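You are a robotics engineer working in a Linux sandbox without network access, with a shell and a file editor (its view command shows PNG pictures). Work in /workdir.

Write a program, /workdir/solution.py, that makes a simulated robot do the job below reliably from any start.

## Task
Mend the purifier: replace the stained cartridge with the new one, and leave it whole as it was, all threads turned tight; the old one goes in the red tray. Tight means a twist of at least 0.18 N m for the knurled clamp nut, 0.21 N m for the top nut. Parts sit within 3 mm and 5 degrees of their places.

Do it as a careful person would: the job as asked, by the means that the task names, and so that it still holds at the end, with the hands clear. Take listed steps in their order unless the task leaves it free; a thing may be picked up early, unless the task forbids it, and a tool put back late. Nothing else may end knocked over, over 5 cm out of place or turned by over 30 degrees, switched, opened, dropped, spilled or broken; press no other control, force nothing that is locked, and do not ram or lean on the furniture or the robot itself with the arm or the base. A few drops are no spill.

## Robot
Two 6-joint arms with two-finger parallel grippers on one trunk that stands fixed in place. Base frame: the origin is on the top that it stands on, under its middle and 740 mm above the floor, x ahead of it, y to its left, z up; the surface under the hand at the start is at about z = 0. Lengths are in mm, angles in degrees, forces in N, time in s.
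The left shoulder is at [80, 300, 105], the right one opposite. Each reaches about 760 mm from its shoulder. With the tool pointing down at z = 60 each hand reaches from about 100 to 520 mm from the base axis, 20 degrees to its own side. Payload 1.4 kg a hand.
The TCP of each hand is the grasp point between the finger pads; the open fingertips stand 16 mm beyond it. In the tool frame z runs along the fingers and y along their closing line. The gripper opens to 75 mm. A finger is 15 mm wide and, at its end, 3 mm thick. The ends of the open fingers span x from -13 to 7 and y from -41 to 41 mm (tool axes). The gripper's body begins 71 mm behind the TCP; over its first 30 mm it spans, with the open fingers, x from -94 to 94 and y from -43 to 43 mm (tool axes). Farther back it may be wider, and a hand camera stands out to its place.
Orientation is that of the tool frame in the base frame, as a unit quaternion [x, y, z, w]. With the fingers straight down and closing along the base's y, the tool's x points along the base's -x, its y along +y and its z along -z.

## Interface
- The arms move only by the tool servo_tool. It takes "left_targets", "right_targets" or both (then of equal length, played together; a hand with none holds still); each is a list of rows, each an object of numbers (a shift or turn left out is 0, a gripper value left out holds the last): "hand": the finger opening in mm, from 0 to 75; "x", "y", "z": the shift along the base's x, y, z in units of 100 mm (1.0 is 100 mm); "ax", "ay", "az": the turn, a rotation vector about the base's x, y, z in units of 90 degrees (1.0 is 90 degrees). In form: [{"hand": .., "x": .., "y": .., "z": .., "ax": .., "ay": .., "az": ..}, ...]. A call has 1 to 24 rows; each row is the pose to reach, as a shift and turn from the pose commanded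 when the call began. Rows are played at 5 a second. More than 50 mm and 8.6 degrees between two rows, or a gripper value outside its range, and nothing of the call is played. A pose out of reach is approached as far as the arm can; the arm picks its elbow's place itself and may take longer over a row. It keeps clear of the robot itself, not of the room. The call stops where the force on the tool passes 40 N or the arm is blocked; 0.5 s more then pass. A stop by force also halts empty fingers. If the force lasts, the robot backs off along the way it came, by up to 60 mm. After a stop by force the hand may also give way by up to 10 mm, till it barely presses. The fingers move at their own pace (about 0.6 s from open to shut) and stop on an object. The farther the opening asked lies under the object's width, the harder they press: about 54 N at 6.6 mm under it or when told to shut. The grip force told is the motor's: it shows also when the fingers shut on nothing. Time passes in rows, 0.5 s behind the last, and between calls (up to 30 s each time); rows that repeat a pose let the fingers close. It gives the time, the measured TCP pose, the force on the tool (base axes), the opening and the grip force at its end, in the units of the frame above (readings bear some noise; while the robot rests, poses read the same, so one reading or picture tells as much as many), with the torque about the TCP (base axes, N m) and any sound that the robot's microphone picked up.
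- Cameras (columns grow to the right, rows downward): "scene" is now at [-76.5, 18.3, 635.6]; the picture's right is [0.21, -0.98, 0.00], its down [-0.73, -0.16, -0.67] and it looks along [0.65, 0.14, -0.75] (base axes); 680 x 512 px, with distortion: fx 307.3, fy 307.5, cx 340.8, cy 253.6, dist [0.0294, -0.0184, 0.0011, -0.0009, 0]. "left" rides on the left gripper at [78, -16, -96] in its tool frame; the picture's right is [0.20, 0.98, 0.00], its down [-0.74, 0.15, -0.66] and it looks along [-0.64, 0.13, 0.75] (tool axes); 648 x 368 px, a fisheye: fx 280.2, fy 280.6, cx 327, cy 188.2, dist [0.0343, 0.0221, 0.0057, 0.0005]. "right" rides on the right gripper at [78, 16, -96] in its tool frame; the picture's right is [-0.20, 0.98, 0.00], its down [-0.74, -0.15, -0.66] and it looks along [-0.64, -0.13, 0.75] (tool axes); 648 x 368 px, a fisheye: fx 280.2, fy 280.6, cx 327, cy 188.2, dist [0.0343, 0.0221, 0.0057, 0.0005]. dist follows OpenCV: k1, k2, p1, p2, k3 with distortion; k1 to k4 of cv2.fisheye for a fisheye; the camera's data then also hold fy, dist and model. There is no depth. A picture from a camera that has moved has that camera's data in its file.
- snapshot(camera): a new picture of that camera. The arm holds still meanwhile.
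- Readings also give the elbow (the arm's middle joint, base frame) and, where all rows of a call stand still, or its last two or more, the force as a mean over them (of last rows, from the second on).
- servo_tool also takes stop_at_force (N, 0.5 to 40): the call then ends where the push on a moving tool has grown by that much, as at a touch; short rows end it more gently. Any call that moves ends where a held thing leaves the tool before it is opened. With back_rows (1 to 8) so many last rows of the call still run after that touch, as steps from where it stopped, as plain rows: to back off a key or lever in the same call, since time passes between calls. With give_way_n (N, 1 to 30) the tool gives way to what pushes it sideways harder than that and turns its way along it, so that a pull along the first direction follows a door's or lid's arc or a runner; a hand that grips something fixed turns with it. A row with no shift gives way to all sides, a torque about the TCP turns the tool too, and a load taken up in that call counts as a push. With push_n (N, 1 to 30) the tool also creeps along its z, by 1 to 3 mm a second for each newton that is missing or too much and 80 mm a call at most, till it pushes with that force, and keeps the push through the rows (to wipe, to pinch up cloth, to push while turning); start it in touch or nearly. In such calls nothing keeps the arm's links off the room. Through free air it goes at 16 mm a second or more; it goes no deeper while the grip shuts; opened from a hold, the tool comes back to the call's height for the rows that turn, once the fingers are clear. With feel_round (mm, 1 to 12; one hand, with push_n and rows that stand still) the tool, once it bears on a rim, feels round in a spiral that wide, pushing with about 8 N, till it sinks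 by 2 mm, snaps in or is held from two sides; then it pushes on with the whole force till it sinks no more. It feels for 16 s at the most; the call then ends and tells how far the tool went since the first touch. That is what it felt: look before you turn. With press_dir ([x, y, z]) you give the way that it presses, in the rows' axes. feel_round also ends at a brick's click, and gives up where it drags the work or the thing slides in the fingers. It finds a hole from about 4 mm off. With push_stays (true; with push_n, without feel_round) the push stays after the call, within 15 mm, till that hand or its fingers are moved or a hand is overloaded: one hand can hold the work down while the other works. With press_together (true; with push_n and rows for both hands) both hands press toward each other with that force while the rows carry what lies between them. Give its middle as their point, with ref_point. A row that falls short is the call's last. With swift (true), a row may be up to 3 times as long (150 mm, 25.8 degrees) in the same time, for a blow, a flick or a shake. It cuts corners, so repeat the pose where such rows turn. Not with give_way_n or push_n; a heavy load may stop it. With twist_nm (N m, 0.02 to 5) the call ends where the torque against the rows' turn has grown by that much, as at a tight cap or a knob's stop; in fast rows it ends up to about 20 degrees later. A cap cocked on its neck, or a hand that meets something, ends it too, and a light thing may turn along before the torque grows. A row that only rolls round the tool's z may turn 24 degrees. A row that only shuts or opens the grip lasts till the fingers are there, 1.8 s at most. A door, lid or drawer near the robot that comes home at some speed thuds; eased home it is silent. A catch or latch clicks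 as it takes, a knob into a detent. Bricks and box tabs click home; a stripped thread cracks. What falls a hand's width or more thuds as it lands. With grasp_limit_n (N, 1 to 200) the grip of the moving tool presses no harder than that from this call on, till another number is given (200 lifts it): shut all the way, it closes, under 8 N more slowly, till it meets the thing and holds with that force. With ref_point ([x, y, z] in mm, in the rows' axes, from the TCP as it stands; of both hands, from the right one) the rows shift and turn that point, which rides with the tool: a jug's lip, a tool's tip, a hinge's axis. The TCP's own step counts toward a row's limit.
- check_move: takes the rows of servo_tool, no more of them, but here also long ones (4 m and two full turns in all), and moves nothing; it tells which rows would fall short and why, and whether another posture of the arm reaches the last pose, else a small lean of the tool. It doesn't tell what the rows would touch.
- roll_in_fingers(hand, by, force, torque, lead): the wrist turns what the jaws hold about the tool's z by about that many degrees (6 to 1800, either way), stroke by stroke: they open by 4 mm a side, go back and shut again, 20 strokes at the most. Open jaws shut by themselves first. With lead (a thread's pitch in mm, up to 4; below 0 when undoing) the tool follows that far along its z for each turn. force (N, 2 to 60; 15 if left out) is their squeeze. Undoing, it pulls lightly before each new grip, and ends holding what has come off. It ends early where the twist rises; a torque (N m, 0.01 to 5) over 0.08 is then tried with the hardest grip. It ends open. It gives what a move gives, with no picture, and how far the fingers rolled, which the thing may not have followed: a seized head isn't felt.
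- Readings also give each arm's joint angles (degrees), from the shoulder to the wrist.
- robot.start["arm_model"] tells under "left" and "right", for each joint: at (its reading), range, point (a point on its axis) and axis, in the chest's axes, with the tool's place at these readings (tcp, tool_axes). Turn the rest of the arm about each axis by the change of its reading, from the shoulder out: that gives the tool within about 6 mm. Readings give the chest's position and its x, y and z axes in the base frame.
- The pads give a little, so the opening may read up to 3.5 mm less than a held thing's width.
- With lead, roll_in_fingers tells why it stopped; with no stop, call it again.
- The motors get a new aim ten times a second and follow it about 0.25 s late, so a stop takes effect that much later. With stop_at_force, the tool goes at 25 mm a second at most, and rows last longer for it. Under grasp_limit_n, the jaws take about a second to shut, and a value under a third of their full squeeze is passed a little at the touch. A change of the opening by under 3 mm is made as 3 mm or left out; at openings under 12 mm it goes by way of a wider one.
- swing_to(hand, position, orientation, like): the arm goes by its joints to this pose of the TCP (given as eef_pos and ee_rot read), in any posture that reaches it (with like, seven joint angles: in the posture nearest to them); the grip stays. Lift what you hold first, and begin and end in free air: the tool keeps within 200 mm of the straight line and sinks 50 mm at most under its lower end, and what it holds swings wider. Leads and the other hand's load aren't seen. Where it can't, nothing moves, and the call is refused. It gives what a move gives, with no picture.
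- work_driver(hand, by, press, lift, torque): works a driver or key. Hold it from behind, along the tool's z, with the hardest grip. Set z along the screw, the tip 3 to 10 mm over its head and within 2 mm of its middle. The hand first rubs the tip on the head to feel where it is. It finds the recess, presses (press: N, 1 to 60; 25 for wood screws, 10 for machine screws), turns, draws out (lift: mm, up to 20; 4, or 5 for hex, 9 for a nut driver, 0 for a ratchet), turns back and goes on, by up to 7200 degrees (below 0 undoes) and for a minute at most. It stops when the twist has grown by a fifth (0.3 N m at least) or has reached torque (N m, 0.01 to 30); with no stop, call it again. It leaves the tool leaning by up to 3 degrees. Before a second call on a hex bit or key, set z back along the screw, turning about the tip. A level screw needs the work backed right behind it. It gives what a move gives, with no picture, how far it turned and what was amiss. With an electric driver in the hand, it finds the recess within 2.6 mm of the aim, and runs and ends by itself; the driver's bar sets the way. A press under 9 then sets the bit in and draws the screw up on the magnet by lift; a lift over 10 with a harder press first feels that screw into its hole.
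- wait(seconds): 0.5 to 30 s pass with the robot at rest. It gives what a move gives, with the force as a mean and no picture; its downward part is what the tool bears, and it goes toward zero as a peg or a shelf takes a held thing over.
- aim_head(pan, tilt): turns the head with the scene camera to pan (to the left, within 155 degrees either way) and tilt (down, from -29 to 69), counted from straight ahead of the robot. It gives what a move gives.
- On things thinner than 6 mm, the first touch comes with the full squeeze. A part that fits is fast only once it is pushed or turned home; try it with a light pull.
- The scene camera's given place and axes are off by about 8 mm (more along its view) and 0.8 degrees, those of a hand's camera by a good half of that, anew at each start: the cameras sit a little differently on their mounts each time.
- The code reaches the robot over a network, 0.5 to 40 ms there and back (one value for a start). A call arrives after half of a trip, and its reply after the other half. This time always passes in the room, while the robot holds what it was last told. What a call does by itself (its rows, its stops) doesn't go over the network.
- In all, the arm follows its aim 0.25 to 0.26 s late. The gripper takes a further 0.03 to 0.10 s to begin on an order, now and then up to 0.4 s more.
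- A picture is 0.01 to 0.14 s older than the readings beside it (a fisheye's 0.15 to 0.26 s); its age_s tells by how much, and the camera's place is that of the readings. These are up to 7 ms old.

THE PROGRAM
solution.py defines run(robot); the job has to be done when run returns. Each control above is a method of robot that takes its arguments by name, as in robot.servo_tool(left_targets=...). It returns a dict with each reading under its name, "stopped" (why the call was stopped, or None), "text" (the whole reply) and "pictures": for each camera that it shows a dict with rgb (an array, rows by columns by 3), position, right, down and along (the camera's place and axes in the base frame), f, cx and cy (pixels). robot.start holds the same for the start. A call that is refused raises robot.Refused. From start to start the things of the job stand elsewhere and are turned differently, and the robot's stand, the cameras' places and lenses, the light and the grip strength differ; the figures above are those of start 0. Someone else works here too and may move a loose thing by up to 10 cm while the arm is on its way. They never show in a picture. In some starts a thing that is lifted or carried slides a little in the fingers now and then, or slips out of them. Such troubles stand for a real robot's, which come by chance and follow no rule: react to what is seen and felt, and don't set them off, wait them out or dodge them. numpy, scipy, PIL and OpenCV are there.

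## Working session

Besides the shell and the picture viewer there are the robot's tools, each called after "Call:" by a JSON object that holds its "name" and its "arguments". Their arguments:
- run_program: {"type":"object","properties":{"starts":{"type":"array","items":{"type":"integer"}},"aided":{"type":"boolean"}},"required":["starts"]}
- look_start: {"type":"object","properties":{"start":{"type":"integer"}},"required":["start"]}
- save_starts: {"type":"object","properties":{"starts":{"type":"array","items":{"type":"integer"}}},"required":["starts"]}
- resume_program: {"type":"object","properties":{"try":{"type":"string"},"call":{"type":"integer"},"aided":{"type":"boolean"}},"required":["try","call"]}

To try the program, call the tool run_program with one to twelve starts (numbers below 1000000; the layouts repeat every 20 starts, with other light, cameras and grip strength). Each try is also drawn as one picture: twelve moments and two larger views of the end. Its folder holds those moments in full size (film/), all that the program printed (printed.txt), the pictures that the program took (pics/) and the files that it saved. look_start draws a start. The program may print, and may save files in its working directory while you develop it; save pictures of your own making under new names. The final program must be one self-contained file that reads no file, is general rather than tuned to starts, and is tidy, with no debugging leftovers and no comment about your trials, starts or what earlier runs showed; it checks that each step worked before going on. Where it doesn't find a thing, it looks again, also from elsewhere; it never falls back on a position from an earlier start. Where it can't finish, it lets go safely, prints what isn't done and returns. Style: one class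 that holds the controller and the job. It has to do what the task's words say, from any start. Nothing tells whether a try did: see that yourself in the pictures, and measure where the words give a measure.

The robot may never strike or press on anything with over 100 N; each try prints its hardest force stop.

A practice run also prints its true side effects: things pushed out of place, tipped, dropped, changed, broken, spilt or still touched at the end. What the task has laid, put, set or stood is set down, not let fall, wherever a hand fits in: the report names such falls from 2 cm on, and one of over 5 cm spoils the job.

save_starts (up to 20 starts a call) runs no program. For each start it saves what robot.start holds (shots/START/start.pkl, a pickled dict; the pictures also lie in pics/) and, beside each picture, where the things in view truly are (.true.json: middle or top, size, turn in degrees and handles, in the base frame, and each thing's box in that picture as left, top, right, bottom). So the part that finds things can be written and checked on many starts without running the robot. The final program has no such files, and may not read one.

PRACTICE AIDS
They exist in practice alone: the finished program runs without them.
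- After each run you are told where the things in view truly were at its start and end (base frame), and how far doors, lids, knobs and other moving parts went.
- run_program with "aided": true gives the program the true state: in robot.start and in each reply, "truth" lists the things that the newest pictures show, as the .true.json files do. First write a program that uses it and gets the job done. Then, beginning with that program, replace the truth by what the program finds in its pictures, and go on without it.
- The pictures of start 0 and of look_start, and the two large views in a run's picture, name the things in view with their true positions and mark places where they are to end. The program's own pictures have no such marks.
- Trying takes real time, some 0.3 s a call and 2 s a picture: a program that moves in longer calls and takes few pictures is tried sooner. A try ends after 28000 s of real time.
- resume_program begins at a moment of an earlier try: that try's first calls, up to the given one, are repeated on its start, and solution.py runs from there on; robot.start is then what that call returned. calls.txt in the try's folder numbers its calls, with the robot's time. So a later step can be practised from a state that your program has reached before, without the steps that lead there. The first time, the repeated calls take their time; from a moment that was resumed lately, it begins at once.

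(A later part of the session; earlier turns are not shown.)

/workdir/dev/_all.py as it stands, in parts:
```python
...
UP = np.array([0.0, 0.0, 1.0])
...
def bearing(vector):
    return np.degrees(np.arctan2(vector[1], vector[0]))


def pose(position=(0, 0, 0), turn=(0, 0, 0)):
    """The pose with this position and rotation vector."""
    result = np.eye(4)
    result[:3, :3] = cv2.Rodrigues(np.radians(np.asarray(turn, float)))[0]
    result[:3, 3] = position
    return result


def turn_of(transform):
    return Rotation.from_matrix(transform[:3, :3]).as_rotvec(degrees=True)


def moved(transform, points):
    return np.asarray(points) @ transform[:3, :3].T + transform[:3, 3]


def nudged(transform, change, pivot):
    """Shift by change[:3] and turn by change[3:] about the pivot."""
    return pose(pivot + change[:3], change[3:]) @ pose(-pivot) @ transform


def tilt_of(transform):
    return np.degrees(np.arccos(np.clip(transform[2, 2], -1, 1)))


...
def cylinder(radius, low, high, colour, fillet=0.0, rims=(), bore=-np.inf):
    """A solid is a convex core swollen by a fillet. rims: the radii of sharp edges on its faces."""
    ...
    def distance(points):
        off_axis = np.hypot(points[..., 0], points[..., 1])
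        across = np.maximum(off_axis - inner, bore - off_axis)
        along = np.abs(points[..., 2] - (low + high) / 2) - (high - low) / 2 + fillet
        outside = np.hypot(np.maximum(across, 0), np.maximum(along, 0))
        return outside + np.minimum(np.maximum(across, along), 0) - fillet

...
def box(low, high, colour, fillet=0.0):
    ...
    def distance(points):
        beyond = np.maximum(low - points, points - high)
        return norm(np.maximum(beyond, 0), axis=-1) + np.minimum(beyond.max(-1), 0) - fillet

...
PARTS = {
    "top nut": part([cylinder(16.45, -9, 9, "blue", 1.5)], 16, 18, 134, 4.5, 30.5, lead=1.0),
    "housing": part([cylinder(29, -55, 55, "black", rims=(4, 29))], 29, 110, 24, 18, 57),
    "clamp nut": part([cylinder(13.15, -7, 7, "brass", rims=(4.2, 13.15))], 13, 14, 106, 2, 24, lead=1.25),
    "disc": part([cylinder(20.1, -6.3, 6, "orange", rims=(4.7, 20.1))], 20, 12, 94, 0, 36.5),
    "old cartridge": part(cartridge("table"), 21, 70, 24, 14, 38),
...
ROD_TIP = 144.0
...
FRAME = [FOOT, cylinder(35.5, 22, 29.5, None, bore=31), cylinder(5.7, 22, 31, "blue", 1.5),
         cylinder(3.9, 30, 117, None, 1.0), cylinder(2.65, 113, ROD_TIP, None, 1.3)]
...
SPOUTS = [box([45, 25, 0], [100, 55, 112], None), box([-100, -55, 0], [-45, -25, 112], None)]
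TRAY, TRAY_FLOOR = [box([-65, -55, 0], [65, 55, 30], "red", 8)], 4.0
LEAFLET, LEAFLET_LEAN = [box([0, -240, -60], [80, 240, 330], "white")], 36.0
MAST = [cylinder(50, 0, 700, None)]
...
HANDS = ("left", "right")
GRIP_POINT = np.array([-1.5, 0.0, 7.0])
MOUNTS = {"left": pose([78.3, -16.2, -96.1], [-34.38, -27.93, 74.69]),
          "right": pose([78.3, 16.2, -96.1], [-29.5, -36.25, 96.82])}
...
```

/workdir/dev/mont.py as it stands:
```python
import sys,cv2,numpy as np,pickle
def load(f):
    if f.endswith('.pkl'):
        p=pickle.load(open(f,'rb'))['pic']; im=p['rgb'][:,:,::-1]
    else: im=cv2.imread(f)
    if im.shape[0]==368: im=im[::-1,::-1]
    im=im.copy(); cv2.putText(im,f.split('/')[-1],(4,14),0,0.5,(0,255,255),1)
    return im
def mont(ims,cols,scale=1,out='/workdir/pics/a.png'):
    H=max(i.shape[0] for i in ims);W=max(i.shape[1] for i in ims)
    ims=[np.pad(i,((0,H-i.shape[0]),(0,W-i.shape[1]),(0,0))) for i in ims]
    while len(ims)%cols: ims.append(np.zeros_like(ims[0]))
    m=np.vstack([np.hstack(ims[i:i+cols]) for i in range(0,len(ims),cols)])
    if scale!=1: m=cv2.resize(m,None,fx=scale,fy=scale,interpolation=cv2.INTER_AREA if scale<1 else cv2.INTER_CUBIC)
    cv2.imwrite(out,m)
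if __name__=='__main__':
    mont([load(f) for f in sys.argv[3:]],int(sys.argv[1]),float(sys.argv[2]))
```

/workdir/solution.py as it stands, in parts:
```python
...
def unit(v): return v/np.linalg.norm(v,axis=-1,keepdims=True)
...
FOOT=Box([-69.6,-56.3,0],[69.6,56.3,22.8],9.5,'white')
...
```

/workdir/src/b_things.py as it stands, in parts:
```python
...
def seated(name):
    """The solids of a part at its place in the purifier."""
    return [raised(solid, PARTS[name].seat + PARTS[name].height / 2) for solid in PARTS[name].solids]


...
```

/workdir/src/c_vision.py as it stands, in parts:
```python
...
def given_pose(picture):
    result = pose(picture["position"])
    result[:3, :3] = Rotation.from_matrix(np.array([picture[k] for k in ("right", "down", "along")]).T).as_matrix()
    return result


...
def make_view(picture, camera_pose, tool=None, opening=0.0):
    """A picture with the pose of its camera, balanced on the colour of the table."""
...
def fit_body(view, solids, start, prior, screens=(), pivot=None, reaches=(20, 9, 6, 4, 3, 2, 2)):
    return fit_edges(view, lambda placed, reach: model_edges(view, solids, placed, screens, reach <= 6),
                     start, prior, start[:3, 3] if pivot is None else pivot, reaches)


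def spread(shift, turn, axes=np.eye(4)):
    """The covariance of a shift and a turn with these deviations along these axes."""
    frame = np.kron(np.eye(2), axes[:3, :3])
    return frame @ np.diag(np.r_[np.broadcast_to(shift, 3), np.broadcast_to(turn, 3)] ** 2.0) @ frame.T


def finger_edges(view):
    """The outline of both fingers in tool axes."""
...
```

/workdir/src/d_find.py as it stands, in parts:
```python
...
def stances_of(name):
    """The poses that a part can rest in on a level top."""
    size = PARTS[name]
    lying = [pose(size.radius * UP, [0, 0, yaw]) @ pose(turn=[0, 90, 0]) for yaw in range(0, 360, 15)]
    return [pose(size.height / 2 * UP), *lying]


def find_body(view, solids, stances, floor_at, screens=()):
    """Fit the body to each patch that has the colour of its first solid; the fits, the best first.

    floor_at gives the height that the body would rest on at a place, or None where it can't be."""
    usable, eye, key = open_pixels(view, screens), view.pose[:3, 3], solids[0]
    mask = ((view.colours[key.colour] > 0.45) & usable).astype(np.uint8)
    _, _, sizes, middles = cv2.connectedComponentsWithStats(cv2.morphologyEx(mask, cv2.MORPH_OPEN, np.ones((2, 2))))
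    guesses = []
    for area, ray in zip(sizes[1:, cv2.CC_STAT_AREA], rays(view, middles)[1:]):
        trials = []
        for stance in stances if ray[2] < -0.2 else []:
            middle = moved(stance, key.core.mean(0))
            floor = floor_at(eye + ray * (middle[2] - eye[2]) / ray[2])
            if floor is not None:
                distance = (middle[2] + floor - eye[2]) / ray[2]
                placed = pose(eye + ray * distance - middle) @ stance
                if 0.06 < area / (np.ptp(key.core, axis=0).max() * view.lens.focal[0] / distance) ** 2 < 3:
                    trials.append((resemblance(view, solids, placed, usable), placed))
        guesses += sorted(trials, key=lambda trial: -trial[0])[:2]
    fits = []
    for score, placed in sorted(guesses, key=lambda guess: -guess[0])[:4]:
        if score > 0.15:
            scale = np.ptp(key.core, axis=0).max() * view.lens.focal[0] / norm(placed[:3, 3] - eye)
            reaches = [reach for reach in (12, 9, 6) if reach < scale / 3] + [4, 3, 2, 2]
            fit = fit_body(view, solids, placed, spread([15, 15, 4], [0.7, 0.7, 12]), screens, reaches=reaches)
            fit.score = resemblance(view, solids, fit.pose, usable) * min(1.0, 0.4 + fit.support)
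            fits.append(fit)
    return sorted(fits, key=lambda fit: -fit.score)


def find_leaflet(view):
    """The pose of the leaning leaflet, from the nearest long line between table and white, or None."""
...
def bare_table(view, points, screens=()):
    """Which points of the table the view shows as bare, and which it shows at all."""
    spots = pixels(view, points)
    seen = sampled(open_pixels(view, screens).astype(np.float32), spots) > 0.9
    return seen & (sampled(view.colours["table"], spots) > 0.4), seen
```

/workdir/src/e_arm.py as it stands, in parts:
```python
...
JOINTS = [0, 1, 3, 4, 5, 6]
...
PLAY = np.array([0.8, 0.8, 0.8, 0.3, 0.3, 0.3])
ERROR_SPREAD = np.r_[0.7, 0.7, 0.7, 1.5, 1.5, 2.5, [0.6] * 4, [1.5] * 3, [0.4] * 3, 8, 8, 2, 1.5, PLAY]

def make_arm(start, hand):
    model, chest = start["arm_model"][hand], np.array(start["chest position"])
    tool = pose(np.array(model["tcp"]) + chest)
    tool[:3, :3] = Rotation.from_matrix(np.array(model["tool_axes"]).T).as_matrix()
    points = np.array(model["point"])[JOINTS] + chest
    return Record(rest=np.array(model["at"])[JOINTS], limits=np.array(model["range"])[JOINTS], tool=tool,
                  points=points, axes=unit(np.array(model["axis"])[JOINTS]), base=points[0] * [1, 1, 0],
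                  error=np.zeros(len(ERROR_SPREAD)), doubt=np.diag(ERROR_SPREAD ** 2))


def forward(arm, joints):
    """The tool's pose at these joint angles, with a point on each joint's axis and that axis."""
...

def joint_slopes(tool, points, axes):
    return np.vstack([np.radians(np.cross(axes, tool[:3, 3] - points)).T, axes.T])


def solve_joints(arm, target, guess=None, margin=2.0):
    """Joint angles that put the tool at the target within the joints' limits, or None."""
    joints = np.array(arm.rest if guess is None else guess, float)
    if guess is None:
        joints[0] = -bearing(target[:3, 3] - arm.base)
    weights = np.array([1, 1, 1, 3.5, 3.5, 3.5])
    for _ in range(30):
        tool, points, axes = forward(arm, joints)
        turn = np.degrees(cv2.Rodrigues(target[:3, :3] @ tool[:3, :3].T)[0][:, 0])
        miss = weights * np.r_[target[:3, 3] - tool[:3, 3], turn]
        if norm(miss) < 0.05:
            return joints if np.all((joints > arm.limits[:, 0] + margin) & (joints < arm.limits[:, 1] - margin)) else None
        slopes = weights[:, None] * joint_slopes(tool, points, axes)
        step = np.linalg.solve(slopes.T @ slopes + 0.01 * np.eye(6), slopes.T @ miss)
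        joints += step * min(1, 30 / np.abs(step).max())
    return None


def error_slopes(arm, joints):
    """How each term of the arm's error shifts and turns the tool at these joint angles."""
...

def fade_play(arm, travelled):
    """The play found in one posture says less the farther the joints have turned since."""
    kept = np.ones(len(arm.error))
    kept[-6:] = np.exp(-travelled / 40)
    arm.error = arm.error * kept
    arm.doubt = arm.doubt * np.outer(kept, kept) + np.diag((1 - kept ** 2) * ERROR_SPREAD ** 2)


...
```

View /workdir/pics/a.png

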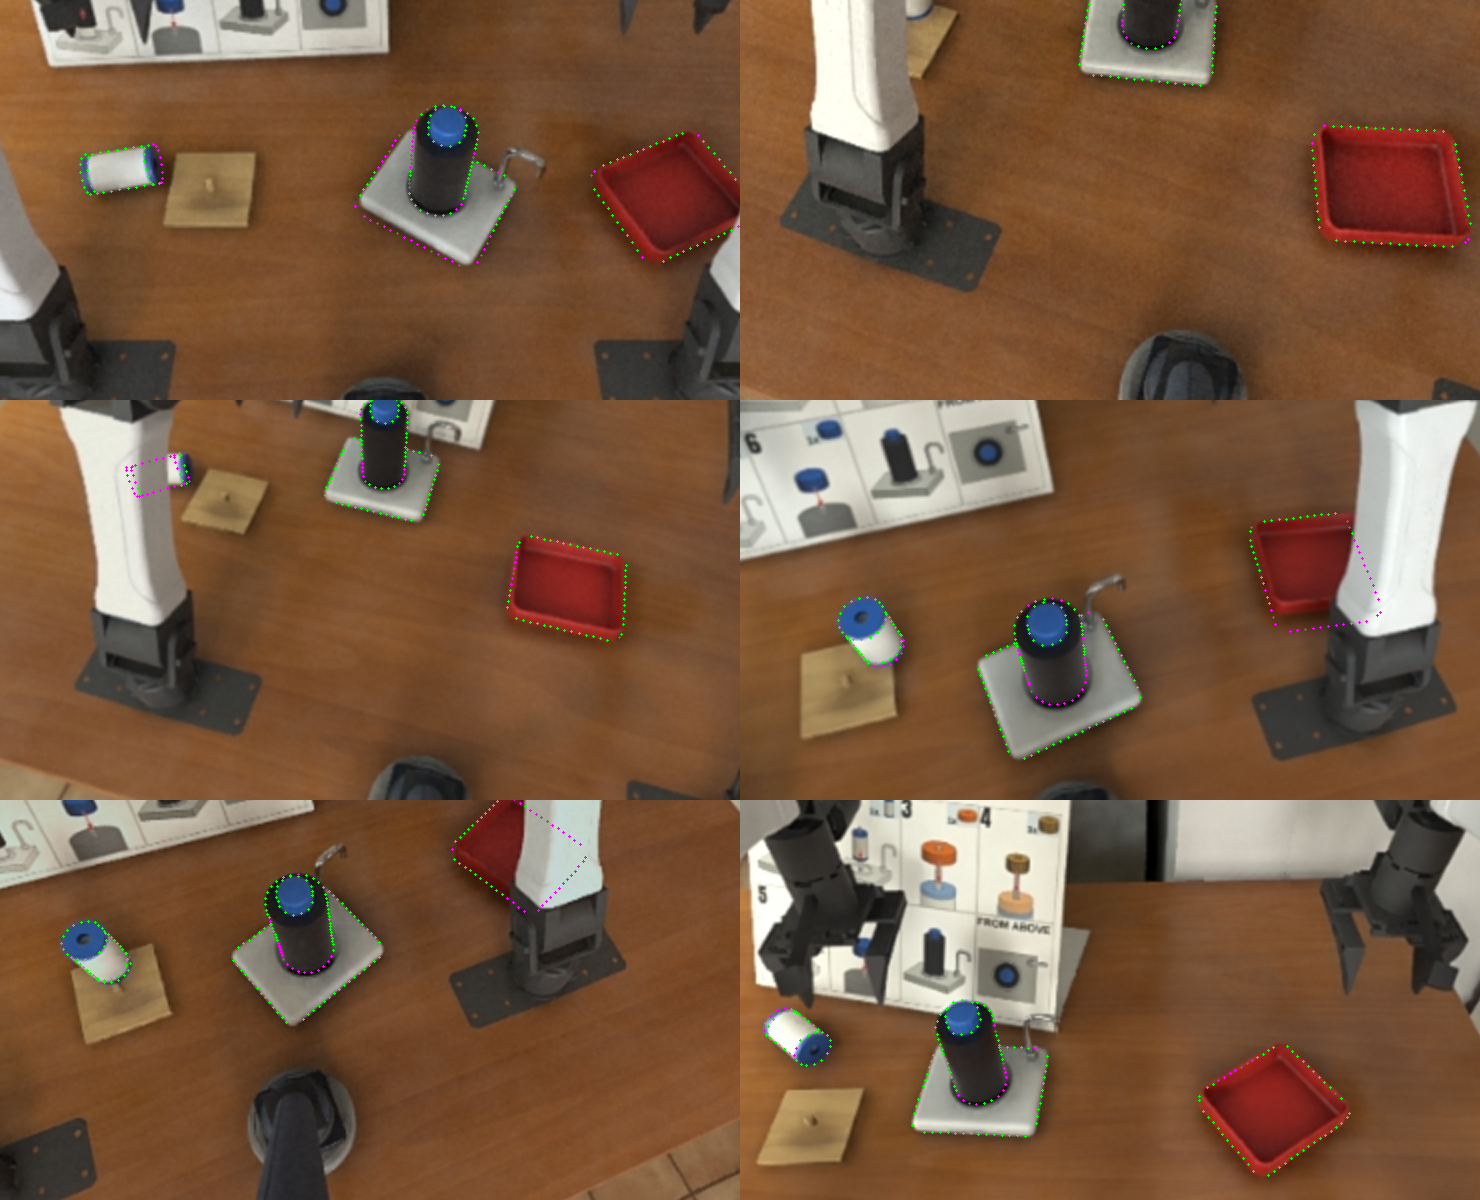

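```bash
cd /workdir/src; python - <<'E'
s=open('d_find.py').read()
s=s.replace('''            scale = np.ptp(key.core, axis=0).max() * view.lens.focal[0] / norm(placed[:3, 3] - eye)
            reaches = [reach for reach in (12, 9, 6) if reach < scale / 3] + [4, 3, 2, 2]
            fit = fit_body(view, solids, placed, spread([15, 15, 4], [0.7, 0.7, 12]), screens, reaches=reaches)
''','''            size = np.ptp(np.vstack([solid.core for solid in solids]), axis=0).max()
            scale = size * view.lens.focal[0] / norm(placed[:3, 3] - eye)
            reaches = [reach for reach in (16, 12, 9, 6) if reach < scale / 4] + [4, 3, 2, 2]
            prior = spread([15, 15, 0.5 if view.tool is None else 4], [0.7, 0.7, 12])
            fit = fit_body(view, solids, placed, prior, screens, reaches=reaches)
''')
open('d_find.py','w').write(s)
s=open('e_arm.py').read()
a=s.index('def solve_joints'); b=s.index('def fade_play')
s=s[:a].replace('''                  error=np.zeros''','''                  side=1 if hand == "left" else -1, mount=MOUNTS[hand], joints=np.array(model["at"])[JOINTS],
                  error=np.zeros''').replace('8, 8, 2, 1.5, PLAY','12, 12, 2, 1.5, PLAY')
a=s.index('def joint_slopes')
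s=s[:a]+'''def error_slopes(tool, points, axes):
    """How each term of the arm's error shifts and turns the tool; the first six are the joints'."""
    slopes = np.zeros((6, len(ERROR_SPREAD)))
    slopes[:3, :6], slopes[3:, :6] = np.radians(np.cross(axes, tool[:3, 3] - points)).T, axes.T
    levers = tool[:3, 3] - 100 * tool[:3, 2] - points
    load = axes[:, 1] * levers[:, 0] - axes[:, 0] * levers[:, 1]
    slopes[:, 6:10] = slopes[:, 1:5] * load[1:5] / [300, 300, 100, 100]
    slopes[:3, 10:13] = slopes[3:, 13:16] = tool[:3, :3]
    slopes[:3, 16:19], slopes[:, 20:] = np.eye(3), np.eye(6)
    slopes[[0, 1, 5], 19] = np.radians(-tool[1, 3]), np.radians(tool[0, 3] - 280), 1
    return slopes


def true_tool(arm, joints):
    """Where the tool is believed to be at these joint readings, with the error and its slopes."""
    tool, points, axes = forward(arm, joints)
    slopes = error_slopes(tool, points, axes)
    error = slopes[:, :-6] @ arm.error[:-6] + play_kept(joints - arm.joints) * arm.error[-6:]
    return Record(pose=nudged(tool, error, tool[:3, 3]), error=error, slopes=slopes, points=points)


def solve_joints(arm, target, guess=None, margin=2.0):
    """The joint readings that truly put the tool at the target, or None if it is out of reach."""
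    joints = np.array([-bearing(target[:3, 3] - arm.base), 0, 90, 60, 90, 0] if guess is None else guess, float)
    weights = np.array([1, 1, 1, 3.5, 3.5, 3.5])
    for _ in range(16):
        tool = true_tool(arm, joints)
        turn = np.degrees(cv2.Rodrigues(target[:3, :3] @ tool.pose[:3, :3].T)[0][:, 0])
        miss = weights * np.r_[target[:3, 3] - tool.pose[:3, 3], turn]
        if norm(miss) < 0.2:
            room = np.minimum(joints - arm.limits[:, 0], arm.limits[:, 1] - joints)
            return joints if room.min() > margin else None
        slopes = weights[:, None] * tool.slopes[:, :6]
        step = np.linalg.solve(slopes.T @ slopes + 0.01 * np.eye(6), slopes.T @ miss)
        joints += step * min(1, 35 / np.abs(step).max())
    return None


def play_kept(travel):
    """The play found in one posture says less the farther the joints turn from it."""
    return np.exp(-norm(travel) / 40)


def track_joints(arm, joints):
    kept = np.r_[np.ones(len(arm.error) - 6), np.full(6, play_kept(joints - arm.joints))]
    arm.joints, arm.error = joints, arm.error * kept
    arm.doubt = arm.doubt * np.outer(kept, kept) + np.diag((1 - kept ** 2) * ERROR_SPREAD ** 2)


def learn_error(arm, slopes, change, covariance):
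    """A Kalman update from a fit that moved the tool by this change and left this covariance."""
    before = slopes @ arm.doubt @ slopes.T
    gain = arm.doubt @ slopes.T @ inv(before)
    arm.error = arm.error + gain @ change
    arm.doubt = arm.doubt - gain @ (before - covariance) @ gain.T


def hand_pose(point, heading, pitch):
    """The tool with its grip point here, its fingers down and leaning by pitch toward the heading."""
    return pose(point, [0, 0, heading]) @ pose(turn=[0, 180 - pitch, 0]) @ pose(-GRIP_POINT)


def heading_of(tool):
    return bearing(tool[:3, 1]) - 90


def grip_of(name, pitch):
    """The pose in tool axes of an upright part that is gripped at this pitch."""
    return inv(hand_pose((PARTS[name].height / 2 - PARTS[name].grip) * UP, 0, pitch))


def holding_upright(grip, middle, heading):
    """The tool's pose that has a part with this grip upright with its middle here."""
    return pose(middle, [0, 0, heading - heading_of(inv(grip))]) @ inv(grip)


def lifted(transform, height):
    return pose(height * UP) @ transform


def hand_spheres(arm, opening):
    """Spheres (x, y, z, radius) that cover the hand: those of the fingers, and those of the rest."""
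    finger = np.array([[1, 1, 9, 6], [-3, 2, -3, 9], [-8, 4, -20, 12], [-26, 4, -24, 10], [-6, 12, -48, 15],
                       [-42, 9, -50, 14], [-78, 10, -72, 15]]) + [0, opening / 2, 0, 0]
    body = [[x, y, -88, 20] for x in (-74, -35, 5) for y in (-45, 0, 45)]
    body += [[0, 0, -135, 36], [0, 0, -185, 42], [45, 0, -125, 22], [84, -17 * arm.side, -104, 30]]
    return np.vstack([finger, finger * [1, -1, 1, 1]]), np.array(body, float)


def clearances(tools, spheres, obstacles):
    """For each of the tool's poses, how far the spheres stay from the obstacles."""
    centres = np.array([moved(tool, spheres[:, :3]) for tool in tools])
    gaps = [solid.distance(local) for placed, solids in obstacles for local in [moved(inv(placed), centres)]
            for solid in solids]
    return (np.min(gaps, axis=0) - spheres[:, 3]).min(1)


def steps_between(first, last, length, angle):
    """Poses on the straight way from the first to the last, no farther apart than length and angle."""
    shift, turn = last[:3, 3] - first[:3, 3], turn_of(last @ inv(first))
    count = int(max(norm(shift) / length, norm(turn) / angle)) + 1
    return [nudged(first, np.r_[shift, turn] * k / count, first[:3, 3]) for k in range(1, count + 1)]


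def joint_steps(arm, first, last, length, angle):
    """Like steps_between, along the straight way in joint angles."""
    count = 1
    while True:
        tools = [true_tool(arm, joints).pose for joints in np.linspace(first, last, count + 1)]
        excess = max(max(norm(b[:3, 3] - a[:3, 3]) / length, norm(turn_of(b @ inv(a))) / angle)
                     for a, b in zip(tools, tools[1:]))
        if excess <= 1:
            return tools[1:]
        count = int(count * excess) + 1

'''
open('e_arm.py','w').write(s)
E
cat > f_class.py <<'E'

# ---------------------------------------------------------------- the job

class Mender:
    """Drives the robot through the job. A step that goes wrong raises RuntimeError and is tried again."""

    def __init__(self, robot):
        self.robot, self.reading = robot, dict(robot.start)
        self.arms = {hand: make_arm(robot.start, hand) for hand in HANDS}
        self.aims = {hand: self.read_pose(hand) for hand in HANDS}
        self.purifier = self.tray = self.leaflet = self.held = None
        self.stack = ["old cartridge", "disc", "clamp nut", "housing", "top nut"]
        self.loose = {}
        self.spots = np.zeros((0, 3))

    # ------------------------------------------------------------ moving

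    def call(self, control, **arguments):
        reply = getattr(self.robot, control)(**arguments)
        self.reading.update(reply)
        for hand, arm in self.arms.items():
            track_joints(arm, np.array(self.reading[hand + "_joint angles"])[JOINTS])
        return reply

    def read_pose(self, hand):
        result = pose(self.reading[hand + "_eef_pos"])
        result[:3, :3] = Rotation.from_quat(self.reading[hand + "_ee_rot"]).as_matrix()
        return result

    def opening(self, hand):
        return self.reading[hand + "_gripper_width"]

    def tool(self, hand):
        """Where the hand truly is, as far as known."""
        arm, read = self.arms[hand], self.read_pose(hand)
        return nudged(read, true_tool(arm, arm.joints).error, read[:3, 3])

    def play(self, hand, targets, openings=None, touching=False, **options):
        """Pass through these true poses, one a row; openings maps rows to finger openings.

        A hand that is touching something is off its aim, so its rows count from the aim, not the reading."""
        arm, joints = self.arms[hand], self.arms[hand].joints
        aims = []
        for target in targets:
            joints = solve_joints(arm, target, joints, margin=-3)
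            if joints is None:
                raise RuntimeError(f"the {hand} hand can't reach")
            aims.append(nudged(target, -true_tool(arm, joints).error, target[:3, 3]))
        origin = self.aims[hand] if touching else self.read_pose(hand)
        for first in range(0, len(aims), 24):
            rows = []
            for index, aim in enumerate(aims[first:first + 24], first):
                change = np.r_[(aim[:3, 3] - origin[:3, 3]) / 100, turn_of(aim @ inv(origin)) / 90]
                rows.append(dict(zip(("x", "y", "z", "ax", "ay", "az"), change.tolist())))
                if openings and index in openings:
                    rows[-1]["hand"] = float(openings[index])
            reply = self.call("servo_tool", **{hand + "_targets": rows}, **options)
            origin = self.aims[hand] = self.read_pose(hand) if reply["stopped"] else aim
            if reply["stopped"]:
                return reply["stopped"]
        return None

    def slide(self, hand, target, step=25.0, **options):
        """Go straight to the target by so many mm a row."""
        return self.play(hand, [*steps_between(self.tool(hand), target, step, 6), target], **options)

    def settle(self, hand, target, tolerance=0.6):
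        """Go straight to the target through free air, and make up for the arm's sag."""
        for _ in range(3):
            miss = inv(target) @ self.tool(hand)
            if norm(miss[:3, 3]) < tolerance and norm(turn_of(miss)) < tolerance:
                break
            if self.slide(hand, target):
                raise RuntimeError(f"the {hand} hand was stopped")

    def set_fingers(self, hand, opening, **options):
        self.call("servo_tool", **{hand + "_targets": [{"hand": float(opening)}]}, **options)

    def obstacles(self, hand, ignored=()):
        """What this hand must keep clear of; ignored may name loose parts, the "stack" and the "tray"."""
        other = self.tool("right" if hand == "left" else "left")
        things = [(np.eye(4), MAST), (other, [box([-95, -65, -230], [110, 65, 15], None)]),
                  (pose(self.arms[hand].base), [cylinder(60, 0, 150, None)])]
        things += [(placed, PARTS[name].solids) for name, placed in self.loose.items() if name not in ignored]
        if self.purifier is not None:
            tower = [] if "stack" in ignored else [cylinder(30, 0, 152 if "top nut" in self.stack else ROD_TIP, None)]
            things.append((self.purifier, [FOOT, *SPOUTS, *tower]))
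        if self.tray is not None and "tray" not in ignored:
            things.append((self.tray, TRAY))
        if self.leaflet is not None:
            things.append((self.leaflet, LEAFLET))
        return things

    def room(self, hand, tools, opening, ignored=(), load=None):
        """For each pose, the gap between the hand with its load and the things round it."""
        fingers, body = hand_spheres(self.arms[hand], opening)
        spheres = np.vstack([fingers, body])
        if load:
            points = moved(load.grip, np.vstack([solid.core[::6] for solid in PARTS[load.name].solids]))
            spheres = np.vstack([spheres, np.c_[points, np.zeros(len(points))]])
        above_table = clearances(tools, body, [(np.eye(4), [box([-900, -900, -500], [900, 900, 8], None)])])
        return np.minimum(clearances(tools, spheres, self.obstacles(hand, ignored)), above_table)

    def waypoints(self, hand, tool, joints, height, draw_in):
        """Joint angles that rise from this pose toward the height, and then perhaps draw the hand in."""
        arm, points = self.arms[hand], [joints]
        for rise in np.arange(20, height - tool[2, 3] + 20, 20):
            higher = solve_joints(arm, lifted(tool, rise), points[-1])
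            if higher is None:
                break
            points = [joints, higher]
        if draw_in:
            outward = tool[:3, 3] * [1, 1, 0] - arm.base
            place = arm.base + unit(outward) * np.clip(norm(outward), 260, 330) + height * UP
            points.append(solve_joints(arm, hand_pose(place, bearing(outward), 38)))
        return [point for point in points if point is not None]

    def travel(self, hand, goal, opening=None):
        """Go to the goal by the lowest route that keeps clear of everything."""
        arm, start = self.arms[hand], self.tool(hand)
        end = solve_joints(arm, goal, margin=0)
        if end is None:
            raise RuntimeError(f"the {hand} hand can't reach")
        load, routes = self.held if self.held and self.held.hand == hand else None, []
        for height, draw_in in ((0, False), (150, False), (210, False), (280, False), (290, True)):
            route = self.waypoints(hand, start, arm.joints, height, draw_in)
            route += self.waypoints(hand, goal, end, height, draw_in)[::-1]
            tools = [start] + [tool for a, b in zip(route, route[1:]) for tool in joint_steps(arm, a, b, 15, 8)]
            gaps = self.room(hand, tools, max(opening or 0, self.opening(hand)), load=load)
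            way = np.r_[0, np.cumsum([norm(b[:3, 3] - a[:3, 3]) for a, b in zip(tools, tools[1:])])]
            wanted = np.minimum(28, np.minimum(gaps[0] + 0.15 * way, gaps[-1] + 0.15 * (way[-1] - way)))
            routes.append((np.min(gaps - wanted), route))
            if routes[-1][0] > -2:
                break
        _, route = max(routes, key=lambda option: option[0])
        tools = [tool for a, b in zip(route, route[1:]) for tool in joint_steps(arm, a, b, 40, 7.5)]
        if self.play(hand, [*tools, goal], None if opening is None else {0: opening}):
            raise RuntimeError(f"the {hand} hand was stopped on its way")
        self.settle(hand, goal, 3.0)
        if norm(self.tool(hand)[:3, 3] - goal[:3, 3]) > 8:
            raise RuntimeError(f"the {hand} hand fell short")

    def lookout(self, hand, azimuth=10.0, turn=0.0):
        """A pose above everything from which the hand's camera overlooks the table."""
        arm = self.arms[hand]
        place = moved(pose(arm.base, [0, 0, arm.side * azimuth]), [250, 0, 210])
        return hand_pose(place, arm.side * (azimuth + turn), 20)

    def rest(self, hand):
        if norm(self.tool(hand)[:3, 3] - self.lookout(hand)[:3, 3]) > 30:
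            self.travel(hand, self.lookout(hand), 75)

    # ------------------------------------------------------------ seeing

    def look(self, camera):
        picture = self.call("snapshot", camera=camera)["pictures"][camera]
        if camera == "scene":
            return make_view(picture, given_pose(picture))
        tool = self.tool(camera)
        return make_view(picture, tool @ self.arms[camera].mount, tool, self.opening(camera))

    def calibrate(self, hand):
        """Find how the camera sits on the hand from where the fingers show in its picture."""
        arm, fits = self.arms[hand], []
        for opening in (75, 45, 60):
            self.set_fingers(hand, opening)
            view = self.look(hand)
            edges = finger_edges(view)
            prior = spread([2.5, 2.5, 6], 0.3, view.pose)
            fit = fit_edges(view, lambda *_: edges, view.tool, prior, view.pose[:3, 3], (24, 12, 12, 8, 5, 3, 2, 2))
            if fit.support > 0.7:
                fits.append(inv(fit.pose) @ view.pose)
        if not fits:
            raise RuntimeError(f"the {hand} camera doesn't show the fingers")
        change = np.mean([np.r_[fit[:3, 3] - arm.mount[:3, 3], turn_of(fit @ inv(arm.mount))] for fit in fits], 0)
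        arm.mount = nudged(arm.mount, change, arm.mount[:3, 3])

    def purifier_solids(self):
        if "housing" in self.stack:
            return FRAME[:2] + FRAME[4:] + [solid for name in self.stack[3:] for solid in seated(name)]
        return FRAME + [solid for name in self.stack for solid in seated(name)]

    def screens(self, view, ignored=()):
        """The known things that may hide others in this view."""
        things = [(placed, PARTS[name].solids) for name, placed in self.loose.items() if name not in ignored]
        if self.purifier is not None and "stack" not in ignored:
            things.append((self.purifier, self.purifier_solids()))
        if self.held and view.tool is not None and self.held.name not in ignored:
            things.append((self.tool(self.held.hand) @ self.held.grip, PARTS[self.held.name].solids))
        return things

    def sight_purifier(self, hand, view):
        """Correct the arm's error, and the view's pose with it, by where the purifier shows."""
        arm = self.arms[hand]
        slopes = true_tool(arm, arm.joints).slopes
        prior = slopes @ arm.doubt @ slopes.T
        reach = 60 if np.trace(prior[:3, :3]) > 40 else 16
        screens = [screen for screen in self.screens(view, ["stack"])
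                   if norm(screen[0][:2, 3] - view.pose[:2, 3]) < norm(self.purifier[:2, 3] - view.pose[:2, 3]) + 60]
        fit = fit_body(view, self.purifier_solids(), self.purifier, prior, screens, view.tool[:3, 3],
                       (reach, 12, 8, 5, 3, 2, 2))
        if fit.support < 0.5 or fit.count < 50:
            return False
        learn_error(arm, slopes, -fit.change, fit.covariance)
        view.tool = self.tool(hand)
        view.pose = view.tool @ arm.mount
        return True

    def measure_grip(self, view):
        """Find how the held part now sits in the fingers."""
        held, size = self.held, PARTS[self.held.name]
        if self.opening(held.hand) < size.width - 5:
            self.held = None
            raise RuntimeError(f"the {held.name} slipped out of the fingers")
        pivot, fits = moved(view.tool, GRIP_POINT), []
        for swing, doubt in ((0, 1.5), (0, 8), (-15, 8), (15, 8), (-35, 10), (35, 10)):
            start = nudged(view.tool @ held.grip, np.r_[0, 0, 0, swing * view.tool[:3, 1]], pivot)
            fits.append(fit_body(view, size.solids, start, spread([4, 1, 4], [1, doubt, 1], view.tool), pivot=pivot))
            if fits[-1].support > 0.65:
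                break
        best = max(fits, key=lambda fit: fit.support)
        if best.support > 0.4:
            held.grip = inv(view.tool) @ best.pose
        return best.support > 0.4

    def floor_at(self, point):
        """The height of what a thing would rest on here; None off the table or under the leaflet."""
        point = point * [1, 1, 0]
        if not (40 < point[0] < 620 and abs(point[1]) < 620):
            return None
        if self.leaflet is not None and LEAFLET[0].distance(moved(inv(self.leaflet), point)) < -15:
            return None
        if self.purifier is not None and FOOT.distance(moved(inv(self.purifier), point + 11 * UP)) < 0:
            return 23.0
        return 2.0

    def spot_part(self, name, view):
        """Look for a loose part in this view and note where it is."""
        fits = find_body(view, PARTS[name].solids, stances_of(name), self.floor_at, self.screens(view, [name]))
        if not fits or fits[0].score < 0.45:
            return False
        found = fits[0].pose
        if tilt_of(found) < 45:
            self.loose[name] = pose(found[:3, 3])
        else:
            self.loose[name] = pose(found[:3, 3], [0, 0, bearing(found[:3, 2])]) @ pose(turn=[0, 90, 0])
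        return True

    def spot_tray(self, view):
        stances = [pose(turn=[0, 0, yaw]) for yaw in range(0, 180, 15)]
        fits = find_body(view, TRAY, stances, self.floor_at, self.screens(view))
        if not fits or fits[0].score < 0.6:
            return False
        self.tray = pose(fits[0].pose[:3, 3] * [1, 1, 0], [0, 0, bearing(fits[0].pose[:3, 0])])
        return True

    def spot_purifier(self, view):
        solids = seated("top nut") + seated("housing") + [FOOT]
        fits = find_body(view, solids, [pose(turn=[0, 0, yaw]) for yaw in range(0, 180, 15)], self.floor_at)
        if not fits or fits[0].score < 0.55:
            return False
        self.purifier = pose(fits[0].pose[:3, 3] * [1, 1, 0], [0, 0, bearing(fits[0].pose[:3, 0])])
        return True

    def viewpoints(self):
        """Views of the table from one place after another."""
        free = [hand for hand in HANDS if not self.held or self.held.hand != hand]
        for hand in free:
            self.rest(hand)
        yield from (self.look(camera) for camera in ("scene", *free))
        for pan in (25, -25, 0):
            self.call("aim_head", pan=pan, tilt=52)
            yield self.look("scene")
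        for azimuth, turn in ((-25, 0), (-50, -30), (-30, 45), (35, 15), (10, -60)):
            for hand in free:
                self.travel(hand, self.lookout(hand, azimuth, turn), 75)
                view = self.look(hand)
                if self.purifier is not None:
                    self.sight_purifier(hand, view)
                yield view
                self.rest(hand)

    def seek(self, name, spot):
        if not any(spot(view) for view in self.viewpoints()):
            raise RuntimeError(f"the {name} is nowhere to be seen")

    def survey(self):
        """Calibrate the hands, find the things of the job and map the bare table."""
        self.call("aim_head", pan=0, tilt=52)
        for hand in HANDS:
            self.slide(hand, pose([-70, 0, 25]) @ self.tool(hand), 35)
            self.travel(hand, self.lookout(hand))
            self.calibrate(hand)
        self.seek("purifier", self.spot_purifier)
        views = [self.look("scene")]
        self.leaflet = find_leaflet(views[0])
        for hand in HANDS:
            toward = self.arms[hand].side * bearing(self.purifier[:3, 3] - self.arms[hand].base)
            for azimuth, turn in ((0.4 * toward, 0.6 * toward), (10, 0)):
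                self.travel(hand, self.lookout(hand, azimuth, turn), 75)
                views.append(self.look(hand))
                self.sight_purifier(hand, views[-1])
        if not any(self.spot_tray(view) for view in views[::-1]):
            self.seek("red tray", self.spot_tray)
        if not any(self.spot_part("new cartridge", view) for view in (views[2], *views)):
            self.seek("new cartridge", lambda view: self.spot_part("new cartridge", view))
        grid = np.stack([*np.mgrid[60:561:10, -540:541:10], np.zeros((51, 109))], -1)
        bare = np.any([bare_table(view, grid)[0] for view in views], axis=0).astype(np.uint8)
        margin = 10 * cv2.distanceTransform(np.pad(cv2.medianBlur(bare, 3), 1), cv2.DIST_L2, 5)[1:-1, 1:-1]
        self.spots = grid[::2, ::2][margin[::2, ::2] >= 50]
E
cat > ../dev/dbg.py <<'E'


# ---------------- development harness
import pickle, time, base64, sys
np.set_printoptions(precision=1, suppress=True, linewidth=190)
class Dev(Mender):
    n=0; shots=0; log=None; tag=''
    def say(self,*a,show=False):
        if self.log is None: self.log=open('log.txt','w')
        line=f"[{self.n} t{self.reading['clock']:.0f}] "+' '.join(str(np.round(x,2)) if isinstance(x,(float,np.floating)) else str(x) for x in a)
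        self.log.write(line+'\n'); self.log.flush()
        if show: print(line)
    def call(self,control,**k):
        r=Mender.call(self,control,**k); self.n+=1
        extra={a:b for a,b in r.items() if not a.startswith(('left_','right_','chest','head','text','clock','stopped','truth','pictures'))}
        if r.get('stopped') or extra: self.say('  !',control,r.get('stopped'),extra)
        return r
    def state(self): return {k:v for k,v in self.__dict__.items() if k not in('robot','log','reading')}
    def checkpoint(self,tag):
        pickle.dump(self.state(),open(f'state{self.n}.pkl','wb')); self.say('checkpoint',tag)
    def look(self,camera):
        v=Mender.look(self,camera); p=self.reading['pictures'][camera]
        pickle.dump(dict(pic=p,camera=camera,pose=v.pose,tool=v.tool,opening=v.opening,state=self.state(),reading={a:b for a,b in self.reading.items() if a!='pictures'}),open(f'v{self.n}.pkl','wb'))
        return v
    def sight_purifier(self,hand,view):
        a=view.tool.copy(); ok=Mender.sight_purifier(self,hand,view); self.say('  sight',hand,ok,view.tool[:3,3]-a[:3,3],turn_of(view.tool@inv(a)),LAST[0]); return ok
    def measure_grip(self,view):
        a=view.tool@self.held.grip; ok=Mender.measure_grip(self,view); b=view.tool@self.held.grip
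        self.say('  grip',self.held.name,ok,(b[:3,3]-a[:3,3])@pose(turn=[0,0,heading_of(view.tool)])[:3,:3],turn_of(b@inv(a))@view.tool[:3,:3],LAST[0],'w',view.opening); return ok
    def spot_part(self,name,view):
        ok=Mender.spot_part(self,name,view); self.say('  spot',name,ok,self.loose[name][:3,3] if ok else '',self.loose[name][:3,2] if ok else '',LAST[1]); return ok
    def spot_tray(self,view):
        ok=Mender.spot_tray(self,view); self.say('  spot tray',ok,self.tray[:3,3] if ok else '',LAST[1]); return ok
    def brief(self,tag,hand,show=False):
        l=self.reading; T=self.tool(hand); o=self.purifier[:3,3]
        at=(T@self.held.grip)[:3,3]-o-UP*PARTS[self.held.name].height/2 if self.held else moved(T,GRIP_POINT)-o
        self.say(tag,at,'hd',round(heading_of(T),1),'F',l[hand+'_ft_force'],'T',l[hand+'_ft_torque'],'w',l[hand+'_gripper_width'],show=show)
LAST=['','']
_fit_edges,_find_body=fit_edges,find_body
def fit_edges(*a,**k):
    f=_fit_edges(*a,**k); LAST[0]=f's{f.support:.2f} n{f.count}'; return f
def find_body(*a,**k):
    f=_find_body(*a,**k); LAST[1]=[f'{x.score:.2f}/{x.support:.2f}' for x in f]; return f
def make(robot):
    m=Dev(robot)
    if STATE:
        s=pickle.loads(base64.b64decode(STATE)); m.__dict__.update(s)
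    return m
E
cat > ../dev/build.py <<'E'
"build.py [experiment.py [state.pkl]] -> solution.py"
import sys,glob,base64
src=''.join(open(f).read() for f in sorted(glob.glob('/workdir/src/[a-z]_*.py')))
if len(sys.argv)>1:
    st=base64.b64encode(open(sys.argv[2],'rb').read()).decode() if len(sys.argv)>2 else ''
    src+=open('/workdir/dev/dbg.py').read()+f'\nSTATE={st!r}\n'+open(sys.argv[1]).read()
compile(src,'solution.py','exec'); open('/workdir/solution.py','w').write(src); print(len(src.splitlines()),'lines')
E
cd ../dev; cat > r1.py <<'E'
def run(robot):
    m=make(robot); t=time.time()
    m.survey(); m.checkpoint('survey')
    m.say('purifier',m.purifier[:3,3],'tray',m.tray[:3,3],'new',m.loose['new cartridge'][:3,3],'spots',len(m.spots),'wall',time.time()-t,show=True)
    for h in HANDS: m.say(h,m.arms[h].mount[:3,3]-MOUNTS[h][:3,3],m.arms[h].error[:20],show=True)
    h='left'; arm=m.arms[h]; out=[]
    for r in (150,175,200,225,250):
      for z in (12,80,150):
        for off,pitch in ((0,20),(0,35),(60,20),(-60,20),(-60,35)):
            az=-60; T=hand_pose(moved(pose(arm.base,[0,0,az]),[r,0,z]),az+off,pitch); q=solve_joints(arm,T)
            if q is None: continue
            aim=nudged(T,-true_tool(arm,q).error,T[:3,3]); o=m.read_pose(h)
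            row=dict(zip(("x","y","z","ax","ay","az"),np.r_[(aim[:3,3]-o[:3,3])/100,turn_of(aim@inv(o))/90].tolist()))
            rep=robot.check_move(left_targets=[row]); out.append((r,z,off,pitch,q,{k:v for k,v in rep.items() if k!='pictures'}))
    pickle.dump(out,open('check.pkl','wb'))
E
python build.py r1.py
```

```text
1047 lines
```

Call:
{"name": "run_program", "arguments": {"starts": [0,11], "aided": true}}

```text
start 0: the program ran to its end; ended at 28 s after 102 calls; force stops 0; side effects: none; picture: runs/011_start0/film.png
truly, at the start (base frame, mm): purifier foot middle [288.0, 121.0, 72.0], turned -60.0 degrees; new cartridge middle [345.0, 313.0, 43.0], turned 16.0 degrees; purifier housing middle [282.0, 131.0, 79.0], turned -60.0 degrees; top nut middle [282.0, 131.0, 143.0], turned -60.0 degrees; scrap top [306.0, -109.0, 4.0], turned -112.0 degrees; spare board middle [310.0, 340.0, 10.0], turned -90.0 degrees; purifier leaflet middle [584.0, 268.0, 133.0], turned -92.0 degrees; red tray middle [306.0, -109.0, 15.0], turned -112.0 degrees
truly, at the end (base frame, mm): purifier foot middle [288.0, 121.0, 72.0], turned -60.0 degrees; new cartridge middle [345.0, 313.0, 43.0], turned 16.0 degrees; purifier housing middle [282.0, 131.0, 79.0], turned -60.0 degrees; top nut middle [282.0, 131.0, 143.0], turned -60.0 degrees; scrap top [306.0, -109.0, 4.0], turned -112.0 degrees; spare board middle [310.0, 340.0, 10.0], turned -90.0 degrees; red tray middle [306.0, -109.0, 15.0], turned -112.0 degrees; purifier leaflet middle [584.0, 268.0, 133.0], turned -92.0 degrees
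[27 t25] purifier [287.8 122.4   0. ] tray [ 311.  -124.7    0. ] new [351.2 307.2  45.4] spots 522 wall 44.36
[27 t25] left [-2.   1.7  5.1] [  0.3   0.   -0.3   2.2   0.3  -1.8   0.   -0.2   0.   -0.   -0.5  -0.1  -0.8   0.    0.3   0.    8.  -10.9   1.7  -1.4]
[27 t25] right [-2.3 -0.8  5.3] [ -0.3  -0.2  -0.2  -0.   -0.2   1.   -0.1  -0.1  -0.    0.    0.1  -0.1  -0.3  -0.   -0.    0.    1.  -13.9   0.4  -0.2]

start 11: the program ran to its end; ended at 31 s after 101 calls; force stops 0; side effects: none; picture: runs/011_start11/film.png
truly, at the start (base frame, mm): purifier foot middle [145.0, 84.0, 72.0], turned -61.0 degrees; new cartridge middle [260.0, 290.0, 43.0], turned -90.0 degrees; purifier housing middle [139.0, 95.0, 79.0], turned -61.0 degrees; top nut middle [139.0, 95.0, 143.0], turned -61.0 degrees; scrap top [260.0, -195.0, 4.0], turned -66.0 degrees; spare board middle [260.0, 290.0, 10.0], turned -90.0 degrees; purifier leaflet middle [556.0, 207.0, 133.0], turned -90.0 degrees; red tray middle [260.0, -195.0, 15.0], turned -66.0 degrees
truly, at the end (base frame, mm): purifier foot middle [145.0, 84.0, 72.0], turned -61.0 degrees; new cartridge middle [260.0, 290.0, 43.0], turned -90.0 degrees; purifier housing middle [139.0, 95.0, 79.0], turned -61.0 degrees; top nut middle [139.0, 95.0, 143.0], turned -61.0 degrees; scrap top [260.0, -195.0, 4.0], turned -66.0 degrees; spare board middle [260.0, 290.0, 10.0], turned -90.0 degrees; red tray middle [260.0, -195.0, 15.0], turned -66.0 degrees; purifier leaflet middle [556.0, 207.0, 133.0], turned -90.0 degrees
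[27 t28] purifier [130.3  93.9   0. ] tray [ 246.4 -199.     0. ] new [257.4 291.8  37. ] spots 580 wall 50.63
[27 t28] left [ 2.1 -3.4 -4.1] [ 0.1 -0.2 -0.2  0.7  0.4 -0.4 -0.1 -0.1  0.  -0.  -0.1 -0.1 -0.3  0.   0.1  0.  -4.3 -2.6  0.6  0. ]
[27 t28] right [ 9.3 -1.2 -9.2] [-0.1 -0.3 -0.1  0.4  0.5  0.3 -0.1 -0.1  0.  -0.   0.   0.1 -0.2  0.   0.   0.  -7.2 -6.5  0.3 -0.5]
```

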